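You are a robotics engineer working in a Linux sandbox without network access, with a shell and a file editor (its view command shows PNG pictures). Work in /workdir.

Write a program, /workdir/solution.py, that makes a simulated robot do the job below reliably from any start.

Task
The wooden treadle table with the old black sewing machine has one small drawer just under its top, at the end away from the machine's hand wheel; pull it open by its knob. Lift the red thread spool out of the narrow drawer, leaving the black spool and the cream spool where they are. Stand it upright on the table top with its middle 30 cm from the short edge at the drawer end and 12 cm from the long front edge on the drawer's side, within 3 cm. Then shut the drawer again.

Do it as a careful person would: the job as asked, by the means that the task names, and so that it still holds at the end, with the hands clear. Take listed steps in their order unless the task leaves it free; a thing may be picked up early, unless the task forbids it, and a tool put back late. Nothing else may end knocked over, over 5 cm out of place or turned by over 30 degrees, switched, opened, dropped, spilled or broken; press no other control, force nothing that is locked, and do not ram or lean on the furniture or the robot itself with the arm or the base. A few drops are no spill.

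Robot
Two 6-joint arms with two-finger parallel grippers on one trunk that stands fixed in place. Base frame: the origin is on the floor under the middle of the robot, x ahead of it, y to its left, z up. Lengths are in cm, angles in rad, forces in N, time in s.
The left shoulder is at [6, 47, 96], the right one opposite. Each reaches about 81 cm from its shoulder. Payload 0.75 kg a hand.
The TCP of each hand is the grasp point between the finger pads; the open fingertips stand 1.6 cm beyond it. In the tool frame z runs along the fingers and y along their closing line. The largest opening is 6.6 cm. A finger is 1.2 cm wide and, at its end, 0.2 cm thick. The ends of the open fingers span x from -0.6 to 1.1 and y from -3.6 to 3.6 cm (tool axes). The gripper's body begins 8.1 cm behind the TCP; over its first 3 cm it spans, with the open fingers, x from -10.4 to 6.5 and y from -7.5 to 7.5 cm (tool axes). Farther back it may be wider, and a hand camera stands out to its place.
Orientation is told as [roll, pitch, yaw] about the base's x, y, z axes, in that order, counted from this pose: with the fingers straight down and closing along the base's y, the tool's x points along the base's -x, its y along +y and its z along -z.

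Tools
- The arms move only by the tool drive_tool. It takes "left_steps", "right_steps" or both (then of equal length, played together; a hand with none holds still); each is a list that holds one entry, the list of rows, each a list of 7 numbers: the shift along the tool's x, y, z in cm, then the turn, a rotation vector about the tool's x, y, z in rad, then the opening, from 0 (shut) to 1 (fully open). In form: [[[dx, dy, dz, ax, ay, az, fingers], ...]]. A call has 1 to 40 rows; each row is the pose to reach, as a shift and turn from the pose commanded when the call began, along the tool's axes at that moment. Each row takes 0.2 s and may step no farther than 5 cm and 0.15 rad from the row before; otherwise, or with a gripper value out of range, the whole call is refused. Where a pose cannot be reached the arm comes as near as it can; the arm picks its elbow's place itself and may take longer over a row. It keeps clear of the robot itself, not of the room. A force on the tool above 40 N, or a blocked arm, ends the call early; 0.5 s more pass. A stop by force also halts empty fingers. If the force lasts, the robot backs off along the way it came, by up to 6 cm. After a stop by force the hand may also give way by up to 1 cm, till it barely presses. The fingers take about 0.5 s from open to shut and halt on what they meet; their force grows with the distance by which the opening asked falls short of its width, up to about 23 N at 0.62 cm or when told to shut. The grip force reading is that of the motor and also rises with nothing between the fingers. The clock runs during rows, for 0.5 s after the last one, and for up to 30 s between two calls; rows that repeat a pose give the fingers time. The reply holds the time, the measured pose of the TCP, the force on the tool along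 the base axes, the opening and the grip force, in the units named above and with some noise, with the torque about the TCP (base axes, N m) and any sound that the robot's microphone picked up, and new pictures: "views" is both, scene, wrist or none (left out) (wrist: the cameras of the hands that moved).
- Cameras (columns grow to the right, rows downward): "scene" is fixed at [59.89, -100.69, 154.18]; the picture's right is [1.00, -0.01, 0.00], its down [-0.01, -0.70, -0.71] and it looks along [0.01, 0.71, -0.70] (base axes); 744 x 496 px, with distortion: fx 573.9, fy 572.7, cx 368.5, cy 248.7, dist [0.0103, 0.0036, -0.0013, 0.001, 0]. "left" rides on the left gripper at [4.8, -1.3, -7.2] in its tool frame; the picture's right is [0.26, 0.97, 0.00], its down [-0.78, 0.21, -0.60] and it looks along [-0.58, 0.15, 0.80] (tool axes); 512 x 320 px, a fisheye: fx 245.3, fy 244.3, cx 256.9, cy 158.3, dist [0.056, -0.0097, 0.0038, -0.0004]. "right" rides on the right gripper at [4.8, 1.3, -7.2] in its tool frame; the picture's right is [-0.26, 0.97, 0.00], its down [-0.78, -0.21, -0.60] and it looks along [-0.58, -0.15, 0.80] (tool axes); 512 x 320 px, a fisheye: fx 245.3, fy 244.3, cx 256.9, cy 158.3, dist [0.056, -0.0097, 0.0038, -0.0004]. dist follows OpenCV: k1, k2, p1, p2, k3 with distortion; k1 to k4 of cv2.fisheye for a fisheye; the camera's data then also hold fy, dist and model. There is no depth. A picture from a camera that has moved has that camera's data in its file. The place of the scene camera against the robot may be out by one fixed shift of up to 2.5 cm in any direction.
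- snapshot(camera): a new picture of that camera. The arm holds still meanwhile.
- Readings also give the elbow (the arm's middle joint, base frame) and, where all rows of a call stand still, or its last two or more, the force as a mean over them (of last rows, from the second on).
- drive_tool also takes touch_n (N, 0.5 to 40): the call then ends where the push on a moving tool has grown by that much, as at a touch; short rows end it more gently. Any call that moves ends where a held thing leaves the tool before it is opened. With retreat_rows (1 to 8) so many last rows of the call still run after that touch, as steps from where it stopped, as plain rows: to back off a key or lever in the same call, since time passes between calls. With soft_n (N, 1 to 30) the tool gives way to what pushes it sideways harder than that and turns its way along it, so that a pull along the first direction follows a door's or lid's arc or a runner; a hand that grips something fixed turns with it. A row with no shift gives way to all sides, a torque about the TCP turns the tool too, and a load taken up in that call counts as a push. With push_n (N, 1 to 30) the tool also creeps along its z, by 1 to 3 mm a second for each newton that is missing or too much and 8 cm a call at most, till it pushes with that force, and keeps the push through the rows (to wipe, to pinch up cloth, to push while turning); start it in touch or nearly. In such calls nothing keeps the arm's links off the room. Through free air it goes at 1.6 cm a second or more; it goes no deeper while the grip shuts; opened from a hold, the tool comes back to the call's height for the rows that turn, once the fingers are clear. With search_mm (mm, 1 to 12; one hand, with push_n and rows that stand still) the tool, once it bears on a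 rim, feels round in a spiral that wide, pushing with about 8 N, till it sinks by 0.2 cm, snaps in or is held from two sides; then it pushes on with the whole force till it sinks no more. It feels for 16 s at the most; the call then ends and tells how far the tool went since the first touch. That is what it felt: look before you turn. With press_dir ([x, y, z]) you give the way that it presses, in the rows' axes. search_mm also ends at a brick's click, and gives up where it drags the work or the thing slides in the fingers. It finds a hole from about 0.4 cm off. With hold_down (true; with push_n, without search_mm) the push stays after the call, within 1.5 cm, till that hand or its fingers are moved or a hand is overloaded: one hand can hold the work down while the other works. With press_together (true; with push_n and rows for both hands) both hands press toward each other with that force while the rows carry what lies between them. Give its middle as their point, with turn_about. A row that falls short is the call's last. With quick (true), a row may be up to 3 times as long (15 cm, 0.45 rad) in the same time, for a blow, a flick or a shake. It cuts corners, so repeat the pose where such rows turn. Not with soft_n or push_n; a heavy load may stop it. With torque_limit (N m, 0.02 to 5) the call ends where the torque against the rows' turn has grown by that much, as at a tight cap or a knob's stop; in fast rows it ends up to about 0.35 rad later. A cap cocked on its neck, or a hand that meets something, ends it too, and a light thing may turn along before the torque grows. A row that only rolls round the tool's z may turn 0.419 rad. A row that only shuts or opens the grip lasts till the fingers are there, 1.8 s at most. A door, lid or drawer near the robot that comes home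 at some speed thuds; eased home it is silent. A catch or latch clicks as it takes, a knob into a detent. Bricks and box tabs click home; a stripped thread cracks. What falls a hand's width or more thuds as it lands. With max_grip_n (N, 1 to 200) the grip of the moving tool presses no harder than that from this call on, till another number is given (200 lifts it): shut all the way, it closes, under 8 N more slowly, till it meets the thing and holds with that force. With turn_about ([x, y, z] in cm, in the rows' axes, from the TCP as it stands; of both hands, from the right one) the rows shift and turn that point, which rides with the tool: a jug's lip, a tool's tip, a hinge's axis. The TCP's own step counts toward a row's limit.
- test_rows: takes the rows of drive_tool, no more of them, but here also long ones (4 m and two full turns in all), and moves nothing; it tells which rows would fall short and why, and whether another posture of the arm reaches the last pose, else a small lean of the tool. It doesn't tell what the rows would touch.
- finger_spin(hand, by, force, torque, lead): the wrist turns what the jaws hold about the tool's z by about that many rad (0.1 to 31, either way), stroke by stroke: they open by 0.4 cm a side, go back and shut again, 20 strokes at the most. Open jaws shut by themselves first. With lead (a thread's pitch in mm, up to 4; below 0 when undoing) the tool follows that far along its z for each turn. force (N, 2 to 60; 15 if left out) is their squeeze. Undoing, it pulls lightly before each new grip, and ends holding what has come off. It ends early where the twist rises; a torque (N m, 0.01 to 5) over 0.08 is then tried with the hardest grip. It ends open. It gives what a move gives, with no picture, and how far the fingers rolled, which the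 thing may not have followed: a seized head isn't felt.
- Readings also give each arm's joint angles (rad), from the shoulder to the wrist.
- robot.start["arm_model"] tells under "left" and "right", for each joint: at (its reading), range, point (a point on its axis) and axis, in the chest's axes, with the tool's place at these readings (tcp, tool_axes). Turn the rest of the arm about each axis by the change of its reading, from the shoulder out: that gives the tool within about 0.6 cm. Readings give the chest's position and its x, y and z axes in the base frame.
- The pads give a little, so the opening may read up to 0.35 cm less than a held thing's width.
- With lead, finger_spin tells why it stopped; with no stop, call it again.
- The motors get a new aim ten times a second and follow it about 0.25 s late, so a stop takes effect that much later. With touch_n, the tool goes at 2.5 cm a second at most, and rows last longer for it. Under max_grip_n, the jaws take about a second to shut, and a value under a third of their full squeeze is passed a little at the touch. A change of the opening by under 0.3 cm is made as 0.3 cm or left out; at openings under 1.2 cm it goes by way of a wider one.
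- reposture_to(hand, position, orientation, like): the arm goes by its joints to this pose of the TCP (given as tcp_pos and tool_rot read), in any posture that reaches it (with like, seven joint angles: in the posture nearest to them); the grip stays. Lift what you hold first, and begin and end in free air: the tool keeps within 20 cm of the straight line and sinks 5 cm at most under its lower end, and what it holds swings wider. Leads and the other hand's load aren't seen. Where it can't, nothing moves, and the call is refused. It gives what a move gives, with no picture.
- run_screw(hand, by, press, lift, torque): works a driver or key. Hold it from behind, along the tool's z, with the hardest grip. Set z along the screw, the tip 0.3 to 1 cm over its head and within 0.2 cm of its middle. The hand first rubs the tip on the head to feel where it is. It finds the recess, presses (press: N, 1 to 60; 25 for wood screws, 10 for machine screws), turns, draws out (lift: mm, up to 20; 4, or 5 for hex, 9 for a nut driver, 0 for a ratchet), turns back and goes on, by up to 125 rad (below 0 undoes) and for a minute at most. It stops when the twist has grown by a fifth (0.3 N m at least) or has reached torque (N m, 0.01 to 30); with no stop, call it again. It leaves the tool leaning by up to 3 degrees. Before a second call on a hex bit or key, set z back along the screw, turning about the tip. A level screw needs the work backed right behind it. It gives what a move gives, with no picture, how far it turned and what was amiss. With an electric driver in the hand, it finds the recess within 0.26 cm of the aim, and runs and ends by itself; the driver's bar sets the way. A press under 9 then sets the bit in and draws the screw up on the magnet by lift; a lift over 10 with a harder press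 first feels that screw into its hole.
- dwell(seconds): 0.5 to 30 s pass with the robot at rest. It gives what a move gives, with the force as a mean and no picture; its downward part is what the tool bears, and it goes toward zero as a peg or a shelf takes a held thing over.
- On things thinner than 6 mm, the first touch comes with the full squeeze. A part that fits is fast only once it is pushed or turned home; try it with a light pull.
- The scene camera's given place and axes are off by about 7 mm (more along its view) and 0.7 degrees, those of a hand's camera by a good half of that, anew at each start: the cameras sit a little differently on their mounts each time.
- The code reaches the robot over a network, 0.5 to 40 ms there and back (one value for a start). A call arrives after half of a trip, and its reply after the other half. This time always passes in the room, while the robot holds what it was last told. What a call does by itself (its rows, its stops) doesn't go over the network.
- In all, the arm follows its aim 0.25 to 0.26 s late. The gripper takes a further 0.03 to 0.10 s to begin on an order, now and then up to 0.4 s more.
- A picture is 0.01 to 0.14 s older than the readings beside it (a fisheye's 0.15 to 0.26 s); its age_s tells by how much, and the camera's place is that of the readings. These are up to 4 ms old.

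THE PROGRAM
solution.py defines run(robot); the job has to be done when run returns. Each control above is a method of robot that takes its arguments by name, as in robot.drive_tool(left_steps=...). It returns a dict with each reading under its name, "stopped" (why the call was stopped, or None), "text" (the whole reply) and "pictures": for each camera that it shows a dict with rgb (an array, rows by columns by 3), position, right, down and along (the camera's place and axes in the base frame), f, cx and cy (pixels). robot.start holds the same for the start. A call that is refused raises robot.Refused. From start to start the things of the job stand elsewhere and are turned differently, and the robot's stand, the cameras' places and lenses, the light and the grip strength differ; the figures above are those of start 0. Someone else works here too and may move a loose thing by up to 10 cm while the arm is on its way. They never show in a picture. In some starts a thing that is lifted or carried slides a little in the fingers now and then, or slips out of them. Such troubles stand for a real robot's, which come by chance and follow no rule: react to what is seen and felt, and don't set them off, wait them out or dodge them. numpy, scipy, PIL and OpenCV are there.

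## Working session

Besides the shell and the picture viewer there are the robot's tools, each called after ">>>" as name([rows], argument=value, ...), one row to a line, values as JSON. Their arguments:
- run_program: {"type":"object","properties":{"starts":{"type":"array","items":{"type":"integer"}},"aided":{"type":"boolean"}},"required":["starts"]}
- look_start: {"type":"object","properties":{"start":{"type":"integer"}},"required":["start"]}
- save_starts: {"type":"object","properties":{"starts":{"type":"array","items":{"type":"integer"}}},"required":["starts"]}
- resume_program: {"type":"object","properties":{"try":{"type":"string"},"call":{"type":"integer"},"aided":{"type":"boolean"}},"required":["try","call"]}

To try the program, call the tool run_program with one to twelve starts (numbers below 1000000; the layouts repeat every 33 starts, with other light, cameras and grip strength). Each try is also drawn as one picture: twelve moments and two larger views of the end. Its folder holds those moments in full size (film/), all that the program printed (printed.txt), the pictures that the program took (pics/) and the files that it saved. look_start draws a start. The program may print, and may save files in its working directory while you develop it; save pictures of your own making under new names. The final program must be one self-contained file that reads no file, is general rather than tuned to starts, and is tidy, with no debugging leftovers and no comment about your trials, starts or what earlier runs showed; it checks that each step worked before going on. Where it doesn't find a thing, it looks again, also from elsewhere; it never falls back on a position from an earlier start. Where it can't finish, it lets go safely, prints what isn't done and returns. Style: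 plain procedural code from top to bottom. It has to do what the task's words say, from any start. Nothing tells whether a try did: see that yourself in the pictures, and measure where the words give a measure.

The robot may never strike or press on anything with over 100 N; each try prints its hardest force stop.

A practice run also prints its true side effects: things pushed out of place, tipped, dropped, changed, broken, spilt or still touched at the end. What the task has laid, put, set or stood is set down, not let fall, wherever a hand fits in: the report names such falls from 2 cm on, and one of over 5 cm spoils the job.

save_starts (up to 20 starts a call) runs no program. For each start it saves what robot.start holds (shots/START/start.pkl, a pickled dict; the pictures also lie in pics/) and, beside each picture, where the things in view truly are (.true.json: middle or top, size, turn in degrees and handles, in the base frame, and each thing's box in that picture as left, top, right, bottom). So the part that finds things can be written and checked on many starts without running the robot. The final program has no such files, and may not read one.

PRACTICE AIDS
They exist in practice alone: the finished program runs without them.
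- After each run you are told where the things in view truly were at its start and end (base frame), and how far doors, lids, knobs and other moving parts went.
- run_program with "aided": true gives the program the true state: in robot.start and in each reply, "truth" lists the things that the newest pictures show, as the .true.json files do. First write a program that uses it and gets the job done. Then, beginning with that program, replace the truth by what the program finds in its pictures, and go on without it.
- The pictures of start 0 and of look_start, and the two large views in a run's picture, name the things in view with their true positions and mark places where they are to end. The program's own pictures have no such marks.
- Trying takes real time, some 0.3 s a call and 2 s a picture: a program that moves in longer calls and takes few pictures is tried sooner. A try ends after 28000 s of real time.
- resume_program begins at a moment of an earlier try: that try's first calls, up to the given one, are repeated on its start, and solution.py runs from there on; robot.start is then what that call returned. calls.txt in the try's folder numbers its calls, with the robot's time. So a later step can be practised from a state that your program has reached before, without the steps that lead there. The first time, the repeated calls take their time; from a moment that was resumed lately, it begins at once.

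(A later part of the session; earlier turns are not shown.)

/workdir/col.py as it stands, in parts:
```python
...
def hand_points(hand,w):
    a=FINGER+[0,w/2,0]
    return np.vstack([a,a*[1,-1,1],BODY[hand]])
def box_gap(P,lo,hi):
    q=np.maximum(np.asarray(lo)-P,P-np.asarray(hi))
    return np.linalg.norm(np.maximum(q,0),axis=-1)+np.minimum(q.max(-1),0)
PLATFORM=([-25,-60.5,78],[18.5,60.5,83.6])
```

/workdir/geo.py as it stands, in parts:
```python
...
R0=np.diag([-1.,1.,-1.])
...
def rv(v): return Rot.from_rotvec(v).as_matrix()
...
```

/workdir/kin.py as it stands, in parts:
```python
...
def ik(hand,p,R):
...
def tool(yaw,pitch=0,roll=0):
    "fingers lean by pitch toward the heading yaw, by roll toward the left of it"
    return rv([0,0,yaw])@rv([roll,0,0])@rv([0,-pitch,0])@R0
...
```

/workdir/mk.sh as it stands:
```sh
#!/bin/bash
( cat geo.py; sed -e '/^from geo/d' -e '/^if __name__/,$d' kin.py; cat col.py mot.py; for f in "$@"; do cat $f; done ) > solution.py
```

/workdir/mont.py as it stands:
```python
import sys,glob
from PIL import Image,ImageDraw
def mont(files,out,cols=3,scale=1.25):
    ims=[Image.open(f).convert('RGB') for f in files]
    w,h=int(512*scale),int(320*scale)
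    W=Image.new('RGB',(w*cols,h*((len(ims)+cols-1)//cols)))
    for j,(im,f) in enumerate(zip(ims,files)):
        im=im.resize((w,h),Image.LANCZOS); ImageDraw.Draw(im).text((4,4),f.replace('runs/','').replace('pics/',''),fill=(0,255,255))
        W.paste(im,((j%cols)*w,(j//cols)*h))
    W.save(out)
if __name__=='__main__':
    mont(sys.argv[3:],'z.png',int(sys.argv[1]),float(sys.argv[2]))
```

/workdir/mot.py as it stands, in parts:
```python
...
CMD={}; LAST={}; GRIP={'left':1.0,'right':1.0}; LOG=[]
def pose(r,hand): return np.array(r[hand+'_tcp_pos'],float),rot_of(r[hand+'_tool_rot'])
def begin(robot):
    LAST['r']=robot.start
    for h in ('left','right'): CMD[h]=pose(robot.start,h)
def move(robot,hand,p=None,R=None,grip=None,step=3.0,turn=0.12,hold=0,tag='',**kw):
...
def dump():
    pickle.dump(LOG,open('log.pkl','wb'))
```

```bash
cd /workdir; cat > exp3.py <<'E'
KN=np.array([0,-11.45,-7.6]); r_=np.radians
def plan_pull(O,Rt):
    yaw=np.arctan2(Rt[1,0],Rt[0,0]); res=[]
    for hand in ('left','right'):
        HP=hand_points(hand,3.5)[::2]
        for p0 in (35,40):
          for p1 in (5,10,20):
            for roll in range(-20,21,5):
                gt=9;gp=9;D=0;s6=9;Q=[]
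                for d in (0,8,16,23.):
                    R=tool(yaw,r_(np.interp(d,[4,20],[p0,p1])),r_(roll)); p=O+Rt@(KN-[d,0,0])
                    P=p+HP@R.T; k=ik(hand,p,R); Q.append(k['q'])
                    T=(P-O)@Rt
                    gt=min(gt,box_gap(T,[0,-76,-2],[44,0,0]).min(),box_gap(T,[2.7-d,-18,-12],[4-d,-5,-3]).min()); gp=min(gp,box_gap(P,*PLATFORM).min()); D=max(D,k['D']); s6=min(s6,k['q'][5])
                Q=np.array(Q); lim=np.abs(Q[:,[4,6]]).max()
                sc=min((gt-0.0)/0.8,(gp-0.0)/2,(59.5-D)/2.5,(s6-0.1)/0.25,(2.9-lim)/0.5)-0.002*(p0-p1)
                res.append((sc,hand,p0,p1,roll))
    return max(res)
def run(robot):
    begin(robot)
    top=[t for t in robot.start['truth'] if 'top' in t['name']][0]
    yaw=r_(top['yaw']+90); Rt=rv([0,0,yaw]); O=np.array(top['top'])+Rt@[-22,38,0]
    W=lambda *a: O+Rt@np.array(a,float)
    sc,hand,p0,p1,roll=plan_pull(O,Rt); print(sc,hand,p0,p1,roll)
    other='left' if hand=='right' else 'right'; sg=1 if hand=='right' else -1
    f=Rt[:,0]; up=Rt[:,2]; K=W(*KN)
    move(robot,other,[32,sg*40,106],R0,tag='park')
    R=tool(yaw,r_(p0),r_(roll))
    try:
        r=move(robot,hand,W(-8,-14,22),tool(yaw,r_(10),r_(10*sg)),tag='look0',views='both')
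        for s in (12,4):
            r=move(robot,hand,K-s*R[:,2],R,tag='look%d'%s,views='wrist')
        e=pose(r,hand)[0]-CMD[hand][0]
        r=move(robot,hand,K-e,R,grip=0.65,step=1,tag='at',views='wrist')
        r=move(robot,hand,grip=0,tag='shut')
        P=CMD[hand][0]
        r=move(robot,hand,P-4*f,step=0.5,tag='pull')
        R2=tool(yaw,r_(p1),r_(roll))
        r=move(robot,hand,P-20*f,R2,step=0.7,turn=0.05,tag='pull')
        r=move(robot,hand,P-24.2*f,step=0.5,tag='pull',views='wrist')
        r=move(robot,hand,pose(r,hand)[0],tag='relax')
        r=move(robot,hand,grip=0.7,tag='open')
        r=move(robot,hand,CMD[hand][0]+9*up+1*f,tag='up')
        for u,z,pt in ((-14,6,20),(-9,3,10),(-8,12,0)):
            r=move(robot,hand,W(u,-11.45,z),tool(yaw,r_(pt),r_(10*sg)),grip=1,tag='in',views='wrist')
            for t in r['truth']:
                if 'spool' in t['name']: print('   spool',((np.array(t['centre'])-O)@Rt).round(1),t['yaw'],t['tilt'],t['size'])
                if 'drawer' in t['name']: print('   drawer',t['now'])
    finally: dump()
E
./mk.sh exp3.py
```

```text
(no output)
```

>>> run_program(starts=[0,1,2,3,4,6,11,20], aided=true)

```text
start 0: the program ran to its end; ended at 27 s after 15 calls; force stops 0; side effects: old spool was dragged, not carried; picture: runs/005_start0/film.png
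truly, at the start (base frame, cm): treadle table drawer middle [59.1, 5.8, 68.4], slid to 0.0 (shut 0.0, open 22.5); treadle table top top [75.5, -16.5, 76.0], turned -70.0 degrees
truly, at the end (base frame, cm): treadle table drawer middle [39.1, -1.5, 68.4], slid to 21.37 (shut 0.0, open 22.5); thread spool middle [47.2, 4.0, 69.2], turned -152.0 degrees; treadle table top top [75.5, -16.5, 76.0], turned -70.0 degrees; thread spool middle [42.2, -3.4, 69.2], turned -90.0 degrees
truly, parts that move: treadle table drawer slides from 0 (shut) to 225 (open) mm: 0 at the start, 0 to 219.9 on the way, 213.7 at the end
0.2000886197267016 right 35 5 5
## park left t 3.1 cmd [ 32.  40. 106.] err [ 0.3  -0.03 -0.2 ] rot [-0.4  0.6 -0.2] F [12.6, -4.9, 4.4] w 6.6 0.1 stop None
## look0 right t 5.2 cmd [39.1  -4.21 98.  ] err [-0.03 -0.4   0.13] rot [-0.7 -0.  -0.1] F [-12.4, -14.7, -3.5] w 6.6 0.1 stop None
## look12 right t 7.1 cmd [39.57 -2.23 78.19] err [0.39 0.18 0.66] rot [ 0.  -0.5 -0.6] F [1.3, 3.3, 5.1] w 6.6 0.0 stop None
## look4 right t 8.2 cmd [43.69 -0.13 71.66] err [ 0.   -0.22  0.37] rot [-0.6 -0.3 -0.2] F [-9.4, -12.5, 6.0] w 6.6 0.1 stop None
## at right t 9.7 cmd [45.74  1.15 68.03] err [0.08 0.02 0.42] rot [-0.2 -0.1 -0. ] F [-9.9, -14.9, 8.5] w 4.3 0.0 stop None
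## shut right t 10.6 cmd [45.74  1.15 68.03] err [0.02 0.25 0.43] rot [ 0.1 -0.3  0.2] F [-8.6, -9.9, 8.4] w 1.89 22.5 stop None
## pull right t 12.9 cmd [41.99 -0.22 68.03] err [0.6  0.49 0.47] rot [ 0.4 -0.9  0.3] F [9.9, 16.7, 0.5] w 1.89 23.3 stop None
## pull right t 18.1 cmd [26.95 -5.69 68.03] err [1.58 0.24 0.2 ] rot [ 0.8 -1.4 -1. ] F [11.2, 11.3, 0.4] w 1.93 23.1 stop None
## pull right t 20.4 cmd [23.   -7.13 68.03] err [1.97 0.36 0.21] rot [ 0.6 -1.1 -0.9] F [11.5, 11.2, -0.7] w 1.9 22.8 stop None
## relax right t 21.1 cmd [24.97 -6.77 68.24] err [0.47 0.18 0.03] rot [-0.  -0.4 -0.8] F [-10.7, -14.8, 2.6] w 1.91 23.2 stop None
## open right t 22.4 cmd [24.97 -6.77 68.24] err [0.51 0.21 0.02] rot [-0.1 -0.3 -0.9] F [0.3, -0.7, -0.4] w 4.6 0.1 stop None
## up right t 23.7 cmd [25.91 -6.43 77.24] err [ 0.38 -0.48 -1.55] rot [-2.   0.4  0.1] F [-0.5, 0.1, -9.4] w 4.6 0.0 stop None
## in right t 24.8 cmd [32.59 -3.86 82.  ] err [ 0.15 -0.64 -1.75] rot [-2.4  1.  -0. ] F [-0.4, 0.1, -8.0] w 6.6 0.2 stop None
   drawer 21.37
   spool [ 2.4 -9.1 -6.8] -152.0 0 [3.2, 3.2, 5.0]
   spool [ -4.8 -14.3  -6.8] -90.0 0 [3.2, 3.2, 5.0]
   spool [  7.2 -14.3  -6.8] -90.0 0 [3.2, 3.2, 5.0]
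## in right t 25.7 cmd [37.29 -2.15 79.  ] err [ 0.49 -0.13  0.38] rot [-0.1 -0.7  0.1] F [-10.0, -14.1, 2.2] w 6.6 0.2 stop None
   drawer 21.37
   spool [ 2.4 -9.1 -6.8] -152.0 0 [3.2, 3.2, 5.0]
   spool [ -4.8 -14.3  -6.8] -90.0 0 [3.2, 3.2, 5.0]
   spool [  7.2 -14.3  -6.8] -90.0 0 [3.2, 3.2, 5.0]
## in right t 27.0 cmd [38.23 -1.81 88.  ] err [0.54 0.12 0.17] rot [-0.3 -0.5 -0.1] F [-14.0, -17.9, -1.4] w 6.6 0.0 stop None
   drawer 21.37
   spool [ 2.4 -9.1 -6.8] -152.0 0 [3.2, 3.2, 5.0]
   spool [ -4.8 -14.3  -6.8] -90.0 0 [3.2, 3.2, 5.0]

start 1: the program ran to its end; ended at 28 s after 15 calls; force stops 0; side effects: old spool was dragged, not carried; picture: runs/005_start1/film.png
truly, at the start (base frame, cm): treadle table drawer middle [59.1, 5.9, 68.4], slid to 0.0 (shut 0.0, open 22.5); treadle table top top [75.5, -16.5, 76.0], turned -70.0 degrees
truly, at the end (base frame, cm): treadle table drawer middle [38.8, -1.5, 68.4], slid to 21.62 (shut 0.0, open 22.5); thread spool middle [48.6, -1.0, 69.2], turned -4.0 degrees; treadle table top top [75.5, -16.5, 76.0], turned -70.0 degrees; thread spool middle [41.3, 0.6, 69.2], turned -90.0 degrees; thread spool middle [30.1, -3.5, 69.2], turned -89.0 degrees
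truly, parts that move: treadle table drawer slides from 0 (shut) to 225 (open) mm: 0 at the start, 0 to 222.6 on the way, 216.2 at the end
0.2000886197267016 right 35 5 5
## park left t 2.9 cmd [ 32.  40. 106.] err [ 0.37 -0.16 -0.06] rot [-0.6  0.4  0. ] F [12.7, -3.1, 5.3] w 6.59 0.1 stop None
## look0 right t 4.8 cmd [39.1  -4.21 98.  ] err [-0.18 -0.56  0.11] rot [-0.5 -0.2 -0.3] F [-11.7, -14.5, -4.5] w 6.59 0.0 stop None
## look12 right t 6.8 cmd [39.57 -2.23 78.19] err [0.47 0.12 0.8 ] rot [ 0.6 -0.5 -0.6] F [2.5, 3.7, 4.9] w 6.59 0.1 stop None
## look4 right t 7.9 cmd [43.69 -0.13 71.66] err [-0.13 -0.11  0.38] rot [-0.2 -0.3 -0.1] F [-8.6, -12.5, 8.6] w 6.59 0.1 stop None
## at right t 9.5 cmd [45.87  1.04 68.02] err [0.04 0.14 0.37] rot [-0.1 -0.4  0.3] F [-9.5, -15.1, 8.6] w 4.29 0.0 stop None
## shut right t 10.5 cmd [45.87  1.04 68.02] err [-0.01  0.3   0.39] rot [ 0.  -0.3  0.4] F [-10.4, -14.2, 6.9] w 1.81 33.1 stop None
## pull right t 12.8 cmd [42.12 -0.33 68.02] err [0.46 0.5  0.34] rot [ 0.2 -0.8  0.2] F [8.9, 16.0, -0.3] w 1.81 33.0 stop None
## pull right t 18.0 cmd [27.08 -5.8  68.02] err [0.82 0.85 0.3 ] rot [ 1.7 -1.1 -2.9] F [6.2, 18.6, -1.2] w 1.84 33.3 stop None
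## pull right t 20.3 cmd [23.13 -7.24 68.02] err [1.3  1.09 0.3 ] rot [ 1.6 -0.7 -2.8] F [7.6, 19.6, -0.8] w 1.82 33.0 stop None
## relax right t 21.0 cmd [24.43 -6.15 68.32] err [0.54 0.18 0.01] rot [ 0.5 -0.3 -2.7] F [-10.2, -13.7, 0.5] w 1.84 33.1 stop None
## open right t 22.8 cmd [24.43 -6.15 68.32] err [0.55 0.21 0.01] rot [ 0.5 -0.3 -2.7] F [-1.9, -2.7, 0.2] w 4.64 0.0 stop None
## up right t 24.1 cmd [25.37 -5.81 77.32] err [ 0.59 -0.43 -1.36] rot [-0.6  0.3 -2.6] F [1.5, 5.2, -7.7] w 4.64 0.0 stop None
## in right t 25.3 cmd [32.59 -3.86 82.  ] err [ 0.2  -1.01 -1.73] rot [-1.   0.8 -2.3] F [0.3, 0.8, -6.9] w 6.59 0.1 stop None
   drawer 21.62
   spool [  2.  -14.2  -6.8] -4.0 0 [3.2, 3.2, 5.0]
   spool [-16.2 -10.3  -6.8] -89.0 0 [3.2, 3.2, 5.0]
   spool [ -4.3 -10.2  -6.8] -90.0 0 [3.2, 3.2, 5.0]
## in right t 26.2 cmd [37.29 -2.15 79.  ] err [ 0.64 -0.84  0.25] rot [ 0.8 -0.5 -2.6] F [-10.6, -13.7, 2.2] w 6.59 0.1 stop None
   drawer 21.62
   spool [  2.  -14.2  -6.8] -4.0 0 [3.2, 3.2, 5.0]
   spool [ -4.3 -10.2  -6.8] -90.0 0 [3.2, 3.2, 5.0]
   spool [-16.2 -10.3  -6.8] -89.0 0 [3.2, 3.2, 5.0]
## in right t 27.6 cmd [38.23 -1.81 88.  ] err [ 0.6  -1.06 -0.65] rot [ 0.1 -0.1 -2.7] F [-10.4, -11.6, -2.6] w 6.59 0.1 stop None
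   drawer 21.62
   spool [  2.  -14.2  -6.8] -4.0 0 [3.2, 3.2, 5.0]
   spool [ -4.3 -10.2  -6.8] -90.0 0 [3.2, 3.2, 5.0]
   spool [-16.2 -10.3  -6.8] -89.0 0 [3.2, 3.2, 5.0]

start 2: the program ran to its end; ended at 28 s after 15 calls; force stops 0; side effects: old spool was dragged, not carried; picture: runs/005_start2/film.png
truly, at the start (base frame, cm): treadle table drawer middle [67.2, 4.7, 68.4], slid to 0.0 (shut 0.0, open 22.5); treadle table top top [62.9, -22.6, 76.0], turned -115.0 degrees
truly, at the end (base frame, cm): treadle table drawer middle [52.4, 11.6, 68.4], slid to 16.3 (shut 0.0, open 22.5); thread spool middle [53.3, 12.9, 69.2], turned 59.0 degrees; treadle table top top [62.9, -22.6, 76.0], turned -115.0 degrees; thread spool middle [49.2, 16.0, 69.2], turned -135.0 degrees; thread spool middle [60.1, 10.9, 69.2], turned -135.0 degrees; old sewing machine hand wheel middle [64.0, -47.6, 89.2], turned to -0.0 degrees (shut 0.0, open 360.0)
truly, parts that move: treadle table drawer slides from 0 (shut) to 225 (open) mm: 0 at the start, 0 to 163 on the way, 163 at the end; old sewing machine hand wheel turns from 0 (shut) to 360 (open) degrees: -0 at the start, -0 to -0 on the way, -0 at the end
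2. -40. 106.] err [-0.14 -0.05 -0.65] rot [ 0.3  1.1 -0. ] F [0.2, 1.2, -7.8] w 6.6 0.1 stop None
## look0 left t 5.0 cmd [45.85 11.83 98.  ] err [-0.26  0.54  0.31] rot [0.6 0.1 0.6] F [-15.5, 12.6, -4.8] w 6.6 0.0 stop None
## look12 left t 6.9 cmd [46.52 12.57 77.45] err [ 0.5  -0.14  0.9 ] rot [-0.8 -0.3  0.7] F [2.3, -1.0, 3.2] w 6.6 0.1 stop None
## look4 left t 8.0 cmd [51.63 11.36 71.42] err [-0.09 -0.14  0.46] rot [ 0.4 -0.3  0.2] F [-10.0, 8.9, 7.6] w 6.6 0.1 stop None
## at left t 9.6 cmd [54.27 10.9  67.94] err [ 0.14 -0.    0.44] rot [ 0.3 -0.4  0.2] F [-11.1, 8.7, 10.0] w 4.32 0.1 stop None
## shut left t 11.0 cmd [54.27 10.9  67.94] err [ 0.13 -0.15  0.34] rot [ 0.2 -0.4  0.1] F [-9.8, 6.4, 11.6] w 1.92 33.2 stop None
## pull left t 13.1 cmd [50.64 12.59 67.94] err [ 0.59 -0.45  0.44] rot [-0.4 -0.7 -0.3] F [14.8, -13.5, -1.6] w 1.92 33.3 stop None
## pull left t 18.6 cmd [36.14 19.36 67.94] err [ 0.7   0.02 -0.45] rot [ 0.1 -1.2 -0.2] F [-2.3, 1.3, 1.6] w 0.0 26.1 stop stopped in row 23 (left hand): the held thing left the tool; the commanded pose is now the measured one
## pull left t 21.1 cmd [32.34 21.13 67.94] err [ 0.    0.38 -0.62] rot [0.9 0.5 0.2] F [7.7, -8.9, -11.5] w 0.0 25.3 stop None
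## relax left t 21.9 cmd [32.34 21.51 67.32] err [ 0.05 -0.08 -0.02] rot [ 0.2  0.  -0.1] F [4.4, -7.4, -6.1] w 0.0 25.7 stop None
## open left t 23.2 cmd [32.34 21.51 67.32] err [ 0.06 -0.08 -0.02] rot [ 0.3 -0.  -0.1] F [0.9, -0.9, -0.4] w 4.6 0.0 stop None
## up left t 24.5 cmd [33.25 21.09 76.32] err [-0.11  0.14 -0.81] rot [ 0.4  0.5 -0.4] F [7.3, -9.6, -10.2] w 4.6 0.2 stop None
## in left t 25.8 cmd [41.49 16.68 82.  ] err [-0.56  0.18 -1.29] rot [ 1.4  1.3 -0.6] F [-2.7, 1.2, -6.6] w 6.6 0.1 stop None
   drawer 16.3
   spool [-1.7 -9.9 -6.8] 59.0 0 [3.2, 3.2, 5.0]
   spool [-6.7 -8.8 -6.8] -135.0 0 [3.2, 3.2, 5.0]
   spool [ 5.3 -8.8 -6.8] -135.0 0 [3.2, 3.2, 5.0]
## in left t 26.8 cmd [46.02 14.56 79.  ] err [-0.25  0.06  0.16] rot [-0.2 -0.4  0. ] F [-14.5, 8.4, 2.4] w 6.6 0.1 stop None
   drawer 16.3
   spool [-1.7 -9.9 -6.8] 59.0 0 [3.2, 3.2, 5.0]
   spool [-6.7 -8.8 -6.8] -135.0 0 [3.2, 3.2, 5.0]
   spool [ 5.3 -8.8 -6.8] -135.0 0 [3.2, 3.2, 5.0]
## in left t 28.1 cmd [46.93 14.14 88.  ] err [-0.2  -0.03 -0.43] rot [-0.   0.2 -0.4] F [-15.1, 9.3, -2.8] w 6.6 0.0 stop None
   drawer 16.3
   spool [-1.7 -9.9 -6.8] 59.0 0 [3.2, 3.2, 5.0]
   spool [-6.7 -8.8 -6.8] -135.0 0 [3.2, 3.2, 5.0]
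   spool [ 5.3 -8.8 -6.8] -135.0 0 [3.2, 3.2, 5.0]

start 3: the program ran to its end; ended at 27 s after 15 calls; force stops 0; side effects: old spool was dragged, not carried; picture: runs/005_start3/film.png
truly, at the start (base frame, cm): treadle table drawer middle [59.1, 5.8, 68.4], slid to 0.0 (shut 0.0, open 22.5); treadle table top top [75.5, -16.5, 76.0], turned -70.0 degrees
truly, at the end (base frame, cm): treadle table drawer middle [39.9, -1.1, 68.4], slid to 20.45 (shut 0.0, open 22.5); thread spool middle [36.6, -4.6, 69.2], turned 33.0 degrees; treadle table top top [75.5, -16.5, 76.0], turned -70.0 degrees; thread spool middle [43.4, -2.9, 69.2], turned -89.0 degrees
truly, parts that move: treadle table drawer slides from 0 (shut) to 225 (open) mm: 0 at the start, 0 to 216.4 on the way, 204.5 at the end
0.2000886197267016 right 35 5 5
## park left t 2.7 cmd [ 32.  40. 106.] err [ 0.13 -0.21 -0.26] rot [-0.6  0.1  0.2] F [13.2, -3.4, 5.4] w 6.61 0.0 stop None
## look0 right t 4.2 cmd [39.1  -4.21 98.  ] err [-0.02 -0.45  0.28] rot [-0.4  0.  -0.6] F [-13.0, -16.9, -3.3] w 6.61 0.0 stop None
## look12 right t 6.2 cmd [39.57 -2.23 78.19] err [0.58 0.24 0.67] rot [ 0.5 -0.4 -0.6] F [1.8, 3.9, 5.0] w 6.61 0.1 stop None
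## look4 right t 7.3 cmd [43.69 -0.13 71.66] err [ 0.08 -0.04  0.15] rot [-0.3 -0.3  0. ] F [-9.3, -13.0, 7.8] w 6.61 0.1 stop None
## at right t 8.8 cmd [45.66  0.97 68.25] err [-0.04  0.05  0.44] rot [-0.1 -0.1  0.1] F [-10.8, -16.3, 8.6] w 4.31 0.1 stop None
## shut right t 10.3 cmd [45.66  0.97 68.25] err [ 0.67 -0.69  0.13] rot [-0.5 -0.2 -1. ] F [-8.9, -18.1, 9.6] w 1.9 33.1 stop None
## pull right t 12.6 cmd [41.91 -0.4  68.25] err [ 1.45 -0.47  0.19] rot [-0.2 -0.6 -1.1] F [14.8, 14.5, -0.3] w 1.88 32.9 stop None
## pull right t 17.7 cmd [26.87 -5.87 68.25] err [1.83 0.06 0.25] rot [ 0.7 -1.6 -1.3] F [13.0, 9.9, -0.6] w 1.85 33.4 stop None
## pull right t 19.6 cmd [22.92 -7.31 68.25] err [2.79 0.44 0.24] rot [ 0.4 -0.8 -2.1] F [13.2, 10.7, 0.0] w 1.85 32.8 stop None
## relax right t 20.4 cmd [25.71 -6.87 68.49] err [0.93 0.38 0.01] rot [-0.2  0.2 -2.6] F [-12.8, -14.6, 2.8] w 1.88 32.8 stop None
## open right t 22.2 cmd [25.71 -6.87 68.49] err [1.03 0.4  0.04] rot [-0.2  0.2 -2.6] F [-2.9, -2.5, -0.7] w 4.56 0.1 stop None
## up right t 23.5 cmd [26.65 -6.53 77.49] err [ 1.04 -0.21 -1.5 ] rot [-1.8  0.6  0. ] F [-1.6, -1.1, -8.3] w 4.56 0.1 stop None
## in right t 24.6 cmd [32.59 -3.86 82.  ] err [ 0.79 -0.35 -1.79] rot [-2.5  1.1 -0. ] F [-1.3, -0.2, -8.0] w 6.58 0.1 stop None
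   drawer 20.45
   spool [-10.5 -13.5  -6.8] 33.0 0 [3.2, 3.2, 5.0]
   spool [ -3.5 -14.2  -6.8] -89.0 0 [3.2, 3.2, 5.0]
   spool [  8.5 -14.3  -6.8] -88.0 0 [3.2, 3.2, 5.0]
## in right t 25.7 cmd [37.29 -2.15 79.  ] err [1.23 0.49 0.46] rot [ 0.1 -0.6 -0. ] F [-12.2, -16.2, 3.2] w 6.58 0.0 stop None
   drawer 20.45
   spool [-10.5 -13.5  -6.8] 33.0 0 [3.2, 3.2, 5.0]
   spool [ -3.5 -14.2  -6.8] -89.0 0 [3.2, 3.2, 5.0]
   spool [  8.5 -14.3  -6.8] -88.0 0 [3.2, 3.2, 5.0]
## in right t 27.1 cmd [38.23 -1.81 88.  ] err [ 1.07  0.11 -0.19] rot [-0.3 -0.5 -0.1] F [-15.5, -17.2, -1.6] w 6.58 0.0 stop None
   drawer 20.45
   spool [-10.5 -13.5  -6.8] 33.0 0 [3.2, 3.2, 5.0]
   spool [ -3.5 -14.2  -6.8] -89.0 0 [3.2, 3.2, 5.0]

start 4: the program ran to its end; ended at 26 s after 15 calls; force stops 0; side effects: old spool was dragged, not carried; picture: runs/005_start4/film.png
truly, at the start (base frame, cm): treadle table drawer middle [60.1, -2.3, 68.4], slid to 0.0 (shut 0.0, open 22.5); treadle table top top [55.9, -29.7, 76.0], turned -115.0 degrees; old sewing machine hand wheel middle [56.9, -54.6, 89.2], turned to -0.0 degrees (shut 0.0, open 360.0)
truly, at the end (base frame, cm): treadle table drawer middle [39.7, 7.2, 68.4], slid to 22.5 (shut 0.0, open 22.5); thread spool middle [53.7, 3.9, 69.2], turned 47.0 degrees; treadle table top top [55.9, -29.7, 76.0], turned -115.0 degrees; thread spool middle [39.5, 4.6, 69.2], turned -135.0 degrees; thread spool middle [50.4, -0.4, 69.2], turned -135.0 degrees; old sewing machine hand wheel middle [56.9, -54.6, 89.2], turned to -0.0 degrees (shut 0.0, open 360.0)
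truly, parts that move: treadle table drawer slides from 0 (shut) to 225 (open) mm: 0 at the start, 0 to 225 on the way, 225 at the end; old sewing machine hand wheel turns from 0 (shut) to 360 (open) degrees: -0 at the start, -0 to -0 on the way, -0 at the end
0.5668205687712453 left 40 10 5
## park right t 2.3 cmd [ 32. -40. 106.] err [ 0.29  0.28 -0.3 ] rot [ 0.2  0.4 -0. ] F [10.9, 4.0, 4.3] w 6.6 0.1 stop None
## look0 left t 4.0 cmd [38.85  4.73 98.  ] err [0.15 0.58 0.48] rot [0.4 0.  0.4] F [-10.7, 14.1, -2.7] w 6.6 0.1 stop None
## look12 left t 6.0 cmd [39.85  6.19 77.56] err [ 0.43 -0.25  0.9 ] rot [-0.9 -0.3  0.7] F [1.2, -2.1, 4.3] w 6.6 0.0 stop None
## look4 left t 7.2 cmd [44.74  4.5  71.45] err [ 0.07 -0.09  0.46] rot [ 0.1 -0.4  0.1] F [-6.7, 8.6, 8.7] w 6.6 0.0 stop None
## at left t 8.8 cmd [47.11  3.75 67.94] err [-0.03 -0.11  0.55] rot [-0.  -0.4  0.2] F [-8.8, 11.0, 9.4] w 4.3 0.0 stop None
## shut left t 9.8 cmd [47.11  3.75 67.94] err [-0.16 -0.4   0.42] rot [-0.1 -0.4 -0.4] F [-5.5, 1.8, 7.5] w 1.87 32.0 stop None
## pull left t 12.0 cmd [43.49  5.45 67.94] err [ 0.46 -0.73  0.42] rot [-0.7 -0.7 -0.5] F [12.4, -15.4, -0.1] w 1.87 32.5 stop None
## pull left t 17.1 cmd [28.98 12.21 67.94] err [ 1.11 -0.75  0.44] rot [-1.1 -1.4 -0.1] F [12.2, -10.5, 0.0] w 1.85 31.9 stop None
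## pull left t 19.5 cmd [25.18 13.98 67.94] err [ 1.48 -0.92  0.45] rot [-1.8 -1.2  0.3] F [21.4, -23.6, -6.6] w 1.85 31.8 stop None
## relax left t 20.2 cmd [26.66 13.06 68.39] err [ 0.02 -0.01  0.01] rot [-0.4 -0.3  0.2] F [-4.1, 6.7, 0.4] w 1.85 32.0 stop None
## open left t 21.2 cmd [26.66 13.06 68.39] err [0.08 0.11 0.03] rot [ 0.  -0.3 -0.1] F [-5.0, 6.9, 2.2] w 4.66 0.2 stop None
## up left t 22.5 cmd [27.57 12.64 77.39] err [-0.39  0.49 -1.18] rot [ 1.5  0.5 -0. ] F [-1.1, 0.7, -10.1] w 4.66 0.1 stop None
## in left t 23.7 cmd [34.49  9.58 82.  ] err [-0.54  0.66 -1.5 ] rot [ 2.   1.2 -0.2] F [0.1, -1.0, -9.4] w 6.54 0.1 stop None
   drawer 22.5
   spool [ 5.8 -8.5 -6.8] 47.0 0 [3.2, 3.2, 5.0]
   spool [ -7.4 -13.8  -6.8] -135.0 0 [3.2, 3.2, 5.0]
   spool [  4.6 -13.8  -6.8] -135.0 0 [3.2, 3.2, 5.0]
## in left t 24.6 cmd [39.02  7.46 79.  ] err [-0.32  0.03  0.6 ] rot [-0.  -0.6 -0. ] F [-10.6, 10.8, 3.2] w 6.54 0.1 stop None
   drawer 22.5
   spool [ 5.8 -8.5 -6.8] 47.0 0 [3.2, 3.2, 5.0]
   spool [ -7.4 -13.8  -6.8] -135.0 0 [3.2, 3.2, 5.0]
   spool [  4.6 -13.8  -6.8] -135.0 0 [3.2, 3.2, 5.0]
## in left t 26.0 cmd [39.93  7.04 88.  ] err [-0.37  0.19 -0.66] rot [ 0.8  0.5 -0.1] F [-6.3, 4.8, -3.9] w 6.54 0.0 stop None
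   drawer 22.5
   spool [ 5.8 -8.5 -6.8] 47.0 0 [3.2, 3.2, 5.0]
   spool [ -7.4 -13.8  -6.8] -135.0 0 [3.2, 3.2, 5.0]
   spool [  4.6 -13.8  -6.8] -135.0 0 [3.2, 3.2, 5.0]

start 6: the program ran to its end; ended at 25 s after 15 calls; force stops 0; side effects: old spool was dragged, not carried; picture: runs/005_start6/film.png
truly, at the start (base frame, cm): treadle table drawer middle [59.1, 10.8, 68.4], slid to 0.0 (shut 0.0, open 22.5); treadle table top top [75.5, -11.5, 76.0], turned -70.0 degrees
truly, at the end (base frame, cm): treadle table drawer middle [38.7, 3.4, 68.4], slid to 21.78 (shut 0.0, open 22.5); thread spool middle [29.5, 3.0, 69.2], turned 57.0 degrees; treadle table top top [75.5, -11.5, 76.0], turned -70.0 degrees; thread spool middle [36.4, 1.4, 69.2], turned -90.0 degrees; thread spool middle [47.7, 5.5, 69.2], turned -90.0 degrees
truly, parts that move: treadle table drawer slides from 0 (shut) to 225 (open) mm: 0 at the start, 0 to 217.9 on the way, 217.8 at the end
0.36577389554898715 left 40 5 10
## park right t 2.5 cmd [ 32. -40. 106.] err [ 0.31  0.19 -0.25] rot [ 0.4  0.1 -0. ] F [11.6, 4.5, 3.5] w 6.59 0.1 stop None
## look0 left t 4.2 cmd [39.1   0.79 98.  ] err [-0.15  0.33  0.15] rot [0.4 0.2 0.2] F [-13.5, 21.8, -5.8] w 6.59 0.1 stop None
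## look12 left t 6.1 cmd [39.04  1.79 77.45] err [ 0.11 -0.02  0.3 ] rot [-0.3  0.4  0.2] F [-10.6, 26.2, 4.4] w 6.59 0.1 stop None
## look4 left t 7.2 cmd [43.51  4.55 71.42] err [-0.    0.    0.39] rot [-0.   0.3  0.5] F [-11.7, 21.1, 9.3] w 6.59 0.1 stop None
## at left t 8.6 cmd [45.75  5.92 68.01] err [-0.97 -0.5   1.73] rot [-0.2  0.1  0.1] F [-11.6, 19.4, 9.1] w 4.3 0.0 stop None
## shut left t 9.5 cmd [45.75  5.92 68.01] err [-0.93 -0.53  1.72] rot [-0.2  0.2  0.1] F [-16.1, 25.8, 9.6] w 2.06 32.7 stop None
## pull left t 11.8 cmd [41.99  4.55 68.01] err [ 0.37 -0.03  1.72] rot [ 0.3 -1.1  0. ] F [12.6, -13.7, -0.9] w 2.06 33.1 stop None
## pull left t 16.9 cmd [26.95 -0.92 68.01] err [ 0.62 -0.04  2.2 ] rot [ 0.2 -1.4  0.3] F [-0.3, 14.3, 13.6] w 2.0 32.7 stop None
## pull left t 18.9 cmd [23.01 -2.36 68.01] err [1.77 0.37 2.23] rot [ 0.2 -1.3  0.2] F [-1.7, 22.0, 12.4] w 1.99 32.3 stop None
## relax left t 19.6 cmd [24.78 -1.99 70.24] err [0.01 0.04 0.  ] rot [ 0.1 -0.3 -0.5] F [-0.4, -7.8, -13.2] w 1.99 33.4 stop None
## open left t 20.5 cmd [24.78 -1.99 70.24] err [0.22 0.41 0.03] rot [ 0.7  0.1 -0.3] F [6.9, -22.7, -10.3] w 4.59 0.1 stop None
## up left t 21.9 cmd [25.72 -1.65 79.24] err [ 0.15  0.56 -0.47] rot [1.7 0.4 0. ] F [-0.1, -1.3, -7.3] w 4.59 0.0 stop None
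## in left t 23.2 cmd [32.59  1.14 82.  ] err [0.19 0.23 0.11] rot [ 1.4  0.7 -0.1] F [8.1, -20.7, -5.0] w 6.59 0.0 stop None
   drawer 21.78
   spool [-16.3  -8.6  -6.8] 57.0 0 [3.2, 3.2, 5.0]
   spool [-10.3 -12.5  -6.8] -90.0 0 [3.2, 3.2, 5.0]
   spool [  1.7 -12.5  -6.8] -90.0 0 [3.2, 3.2, 5.0]
## in left t 24.2 cmd [37.29  2.85 79.  ] err [0.17 0.24 1.72] rot [ 0.5 -0.3  0. ] F [-11.1, 15.3, 4.2] w 6.59 0.0 stop None
   drawer 21.78
   spool [-16.3  -8.6  -6.8] 57.0 0 [3.2, 3.2, 5.0]
   spool [-10.3 -12.5  -6.8] -90.0 0 [3.2, 3.2, 5.0]
   spool [  1.7 -12.5  -6.8] -90.0 0 [3.2, 3.2, 5.0]
## in left t 25.5 cmd [38.23  3.19 88.  ] err [ 0.04  0.39 -0.52] rot [ 1.7  0.9 -0.3] F [-3.0, 1.6, -9.6] w 6.59 0.2 stop None
   drawer 21.78
   spool [-16.3  -8.6  -6.8] 57.0 0 [3.2, 3.2, 5.0]
   spool [-10.3 -12.5  -6.8] -90.0 0 [3.2, 3.2, 5.0]
   spool [  1.7 -12.5  -6.8] -90.0 0 [3.2, 3.2, 5.0]

start 11: the program ran to its end; ended at 26 s after 15 calls; force stops 0; side effects: old spool was dragged, not carried; picture: runs/005_start11/film.png
truly, at the start (base frame, cm): treadle table drawer middle [60.1, -9.4, 68.4], slid to 0.0 (shut 0.0, open 22.5); treadle table top top [55.9, -36.8, 76.0], turned -115.0 degrees; old sewing machine hand wheel middle [56.9, -61.7, 89.2], turned to -0.0 degrees (shut 0.0, open 360.0)
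truly, at the end (base frame, cm): treadle table drawer middle [39.7, 0.1, 68.4], slid to 22.5 (shut 0.0, open 22.5); thread spool middle [45.4, 0.1, 69.2], turned -130.0 degrees; treadle table top top [55.9, -36.8, 76.0], turned -115.0 degrees; thread spool middle [37.0, 0.0, 69.2], turned -135.0 degrees; thread spool middle [47.9, -5.0, 69.2], turned -135.0 degrees; old sewing machine hand wheel middle [56.9, -61.7, 89.2], turned to -0.0 degrees (shut 0.0, open 360.0)
truly, parts that move: treadle table drawer slides from 0 (shut) to 225 (open) mm: 0 at the start, 0 to 225 on the way, 225 at the end; old sewing machine hand wheel turns from 0 (shut) to 360 (open) degrees: -0 at the start, -0 to -0 on the way, -0 at the end
09041345929538 left 40 10 -5
## park right t 2.1 cmd [ 32. -40. 106.] err [ 0.29  0.21 -0.16] rot [ 0.1 -0.1 -0.2] F [11.1, 3.7, 3.6] w 6.6 0.1 stop None
## look0 left t 3.6 cmd [38.85 -2.37 98.  ] err [-0.06  0.3   0.34] rot [0.4 0.  0.3] F [-16.6, 23.9, -6.4] w 6.6 0.1 stop None
## look12 left t 5.6 cmd [40.53  0.55 77.56] err [ 0.41 -0.27  1.06] rot [-0.7 -0.6  0.6] F [1.0, -3.6, 5.1] w 6.6 0.0 stop None
## look4 left t 6.7 cmd [44.96 -2.11 71.45] err [-0.05 -0.06  0.61] rot [ 0.2 -0.3 -0.1] F [-8.7, 14.0, 8.2] w 6.6 0.0 stop None
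## at left t 8.2 cmd [47.24 -3.38 67.79] err [-0.01 -0.21  0.58] rot [-0.  -0.2 -0.2] F [-9.5, 16.8, 11.0] w 4.3 0.1 stop None
## shut left t 9.1 cmd [47.24 -3.38 67.79] err [-0.12 -0.39  0.52] rot [-0.2 -0.3 -0.4] F [-6.8, 9.9, 7.7] w 1.84 28.7 stop None
## pull left t 11.4 cmd [43.61 -1.69 67.79] err [ 0.27 -0.59  0.44] rot [-0.4 -0.7 -0.3] F [9.0, -15.2, -0.5] w 1.84 27.7 stop None
## pull left t 16.7 cmd [29.11  5.07 67.79] err [ 0.69 -0.61  0.32] rot [-1.2 -0.9 -0.1] F [8.4, -11.8, 0.7] w 1.82 27.8 stop None
## pull left t 19.0 cmd [25.3   6.85 67.79] err [ 1.54 -1.05  0.32] rot [-1.9 -1.3  0.5] F [21.2, -30.7, -9.2] w 1.82 28.1 stop None
## relax left t 19.7 cmd [26.84  5.8  68.11] err [-0.01  0.03  0.04] rot [-0.2 -0.3 -0. ] F [-5.5, 9.4, 0.2] w 1.84 28.2 stop None
## open left t 21.4 cmd [26.84  5.8  68.11] err [-0.04  0.01  0.04] rot [-0.2 -0.1 -0. ] F [0.6, -3.0, 0.6] w 4.62 0.1 stop None
## up left t 22.7 cmd [27.75  5.38 77.11] err [-0.26  0.56 -1.26] rot [ 1.5  0.4 -0.1] F [-0.2, -0.7, -9.3] w 4.62 0.0 stop None
## in left t 23.9 cmd [34.49  2.48 82.  ] err [-0.58  0.68 -1.67] rot [2.2 1.4 0.3] F [-1.2, -0.7, -8.5] w 6.6 0.1 stop None
   drawer 22.5
   spool [-3.1 -9.  -6.8] -130.0 0 [3.2, 3.2, 5.0]
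   spool [-10.7 -12.6  -6.8] -135.0 0 [3.2, 3.2, 5.0]
   spool [  1.3 -12.6  -6.8] -135.0 0 [3.2, 3.2, 5.0]
## in left t 24.8 cmd [39.02  0.36 79.  ] err [-0.1   0.02  0.59] rot [-0.4 -0.4 -0.2] F [-11.9, 16.4, 2.0] w 6.6 0.0 stop None
   drawer 22.5
   spool [-3.1 -9.  -6.8] -130.0 0 [3.2, 3.2, 5.0]
   spool [-10.7 -12.6  -6.8] -135.0 0 [3.2, 3.2, 5.0]
   spool [  1.3 -12.6  -6.8] -135.0 0 [3.2, 3.2, 5.0]
## in left t 26.2 cmd [ 3.993e+01 -6.000e-02  8.800e+01] err [-0.03 -0.    0.45] rot [-0.3 -0.6 -0.1] F [-18.9, 23.2, -3.2] w 6.6 0.2 stop None
   drawer 22.5
   spool [-3.1 -9.  -6.8] -130.0 0 [3.2, 3.2, 5.0]
   spool [-10.7 -12.6  -6.8] -135.0 0 [3.2, 3.2, 5.0]
   spool [  1.3 -12.6  -6.8] -135.0 0 [3.2, 3.2, 5.0]

start 20: the program ran to its end; ended at 30 s after 15 calls; force stops 0; side effects: old spool was dragged, not carried; picture: runs/005_start20/film.png
truly, at the start (base frame, cm): treadle table drawer middle [67.2, -51.8, 68.4], slid to 0.0 (shut 0.0, open 22.5); treadle table top top [62.9, -79.2, 76.0], turned -115.0 degrees
truly, at the end (base frame, cm): treadle table drawer middle [54.3, -45.8, 68.4], slid to 14.23 (shut 0.0, open 22.5); thread spool middle [47.5, -43.3, 69.2], turned 51.0 degrees; treadle table top top [62.9, -79.2, 76.0], turned -115.0 degrees; thread spool middle [51.8, -46.2, 69.2], turned -135.0 degrees
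truly, parts that move: treadle table drawer slides from 0 (shut) to 225 (open) mm: 0 at the start, 0 to 142.3 on the way, 142.3 at the end
rot [-0.8  1.   0.1] F [6.9, -1.4, -2.8] w 6.6 0.0 stop None
## look0 right t 5.8 cmd [ 45.85 -44.77  98.  ] err [-0.51  0.13 -0.09] rot [-0.1  0.6  0.5] F [-15.2, 0.3, -3.4] w 6.6 0.1 stop None
## look12 right t 7.8 cmd [ 47.87 -41.13  77.45] err [0.13 0.   0.42] rot [ 1.1 -0.2 -0.2] F [-4.0, -2.9, 5.4] w 6.6 0.2 stop None
## look4 right t 8.9 cmd [ 52.08 -44.27  71.42] err [-0.28  0.13  0.27] rot [ 0.1  0.1 -0. ] F [-11.8, -1.8, 8.2] w 6.6 0.0 stop None
## at right t 10.5 cmd [ 54.46 -45.97  68.13] err [-0.2   0.16  0.15] rot [-0.2  0.3  0. ] F [-10.9, -1.4, 10.8] w 4.29 0.0 stop None
## shut right t 11.4 cmd [ 54.46 -45.97  68.13] err [-0.31 -0.26 -0.01] rot [ 0.1  0.2 -1.1] F [-11.7, -3.3, 9.4] w 1.64 32.5 stop None
## pull right t 13.6 cmd [ 50.83 -44.28  68.13] err [ 0.5  -0.61 -0.11] rot [-0.1 -0.2 -1.1] F [13.9, -2.8, -0.4] w 1.51 32.7 stop None
## pull right t 18.7 cmd [ 36.33 -37.52  68.13] err [ 2.5  -1.44 -0.7 ] rot [-1.9 -2.6  0.4] F [3.2, 2.9, -1.7] w 0.0 23.3 stop stopped in row 19 (right hand): the held thing left the tool; the commanded pose is now the measured one
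## pull right t 22.2 cmd [ 32.53 -35.74  68.13] err [-0.15 -0.26 -0.56] rot [-0.4  0.7  0.1] F [8.2, 4.5, -15.8] w 0.0 23.2 stop None
## relax right t 23.1 cmd [ 32.38 -36.    67.57] err [0.19 0.03 0.04] rot [-0.1 -0.1  0.1] F [2.4, 3.5, -3.8] w 0.0 23.5 stop None
## open right t 25.0 cmd [ 32.38 -36.    67.57] err [ 0.02 -0.08  0.01] rot [-0.3  0.3 -0.1] F [-0.1, -0.7, 0.2] w 4.63 0.1 stop None
## up right t 26.5 cmd [ 33.29 -36.42  76.57] err [-0.15  0.01 -0.47] rot [-0.7  0.8  0.4] F [8.2, 7.7, -12.6] w 4.63 0.2 stop None
## in right t 27.9 cmd [ 41.49 -39.92  82.  ] err [-0.99 -0.08 -1.04] rot [-0.9  2.4  0.5] F [-1.1, -0.2, -8.9] w 6.6 0.1 stop None
   drawer 14.23
   spool [ -7.1 -12.   -6.8] 51.0 0 [3.2, 3.2, 5.0]
   spool [ -2.  -12.8  -6.8] -135.0 0 [3.2, 3.2, 5.0]
   spool [ 10.  -12.7  -6.8] -135.0 0 [3.2, 3.2, 5.0]
## in right t 28.8 cmd [ 46.02 -42.04  79.  ] err [-0.37  0.22  0.21] rot [ 0.  -0.1  0.2] F [-13.9, -1.2, 2.7] w 6.6 0.1 stop None
   drawer 14.23
   spool [ -7.1 -12.   -6.8] 51.0 0 [3.2, 3.2, 5.0]
   spool [ -2.  -12.8  -6.8] -135.0 0 [3.2, 3.2, 5.0]
   spool [ 10.  -12.7  -6.8] -135.0 0 [3.2, 3.2, 5.0]
## in right t 30.1 cmd [ 46.93 -42.46  88.  ] err [-0.6   0.07 -1.53] rot [-0.1  2.1  0.2] F [-1.5, 1.3, -10.9] w 6.6 0.1 stop None
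   drawer 14.23
   spool [ -7.1 -12.   -6.8] 51.0 0 [3.2, 3.2, 5.0]
   spool [ -2.  -12.8  -6.8] -135.0 0 [3.2, 3.2, 5.0]
```

```bash
cd /workdir; ls runs/005_start4/pics | grep png | tr '\n' ' '; python3 mont.py 2 1.9 $(ls runs/005_start4/pics/*_left.png | tail -3 | head -2)  $(ls runs/005_start1/pics/*_right.png | tail -3 | head -1) $(ls runs/005_start11/pics/*_left.png | tail -2 | head -1)
```

```text
000_left.png 000_right.png 000_scene.png 002_left.png 002_scene.png 003_left.png 004_left.png 005_left.png 011_left.png 016_left.png 017_left.png 018_left.png 
```

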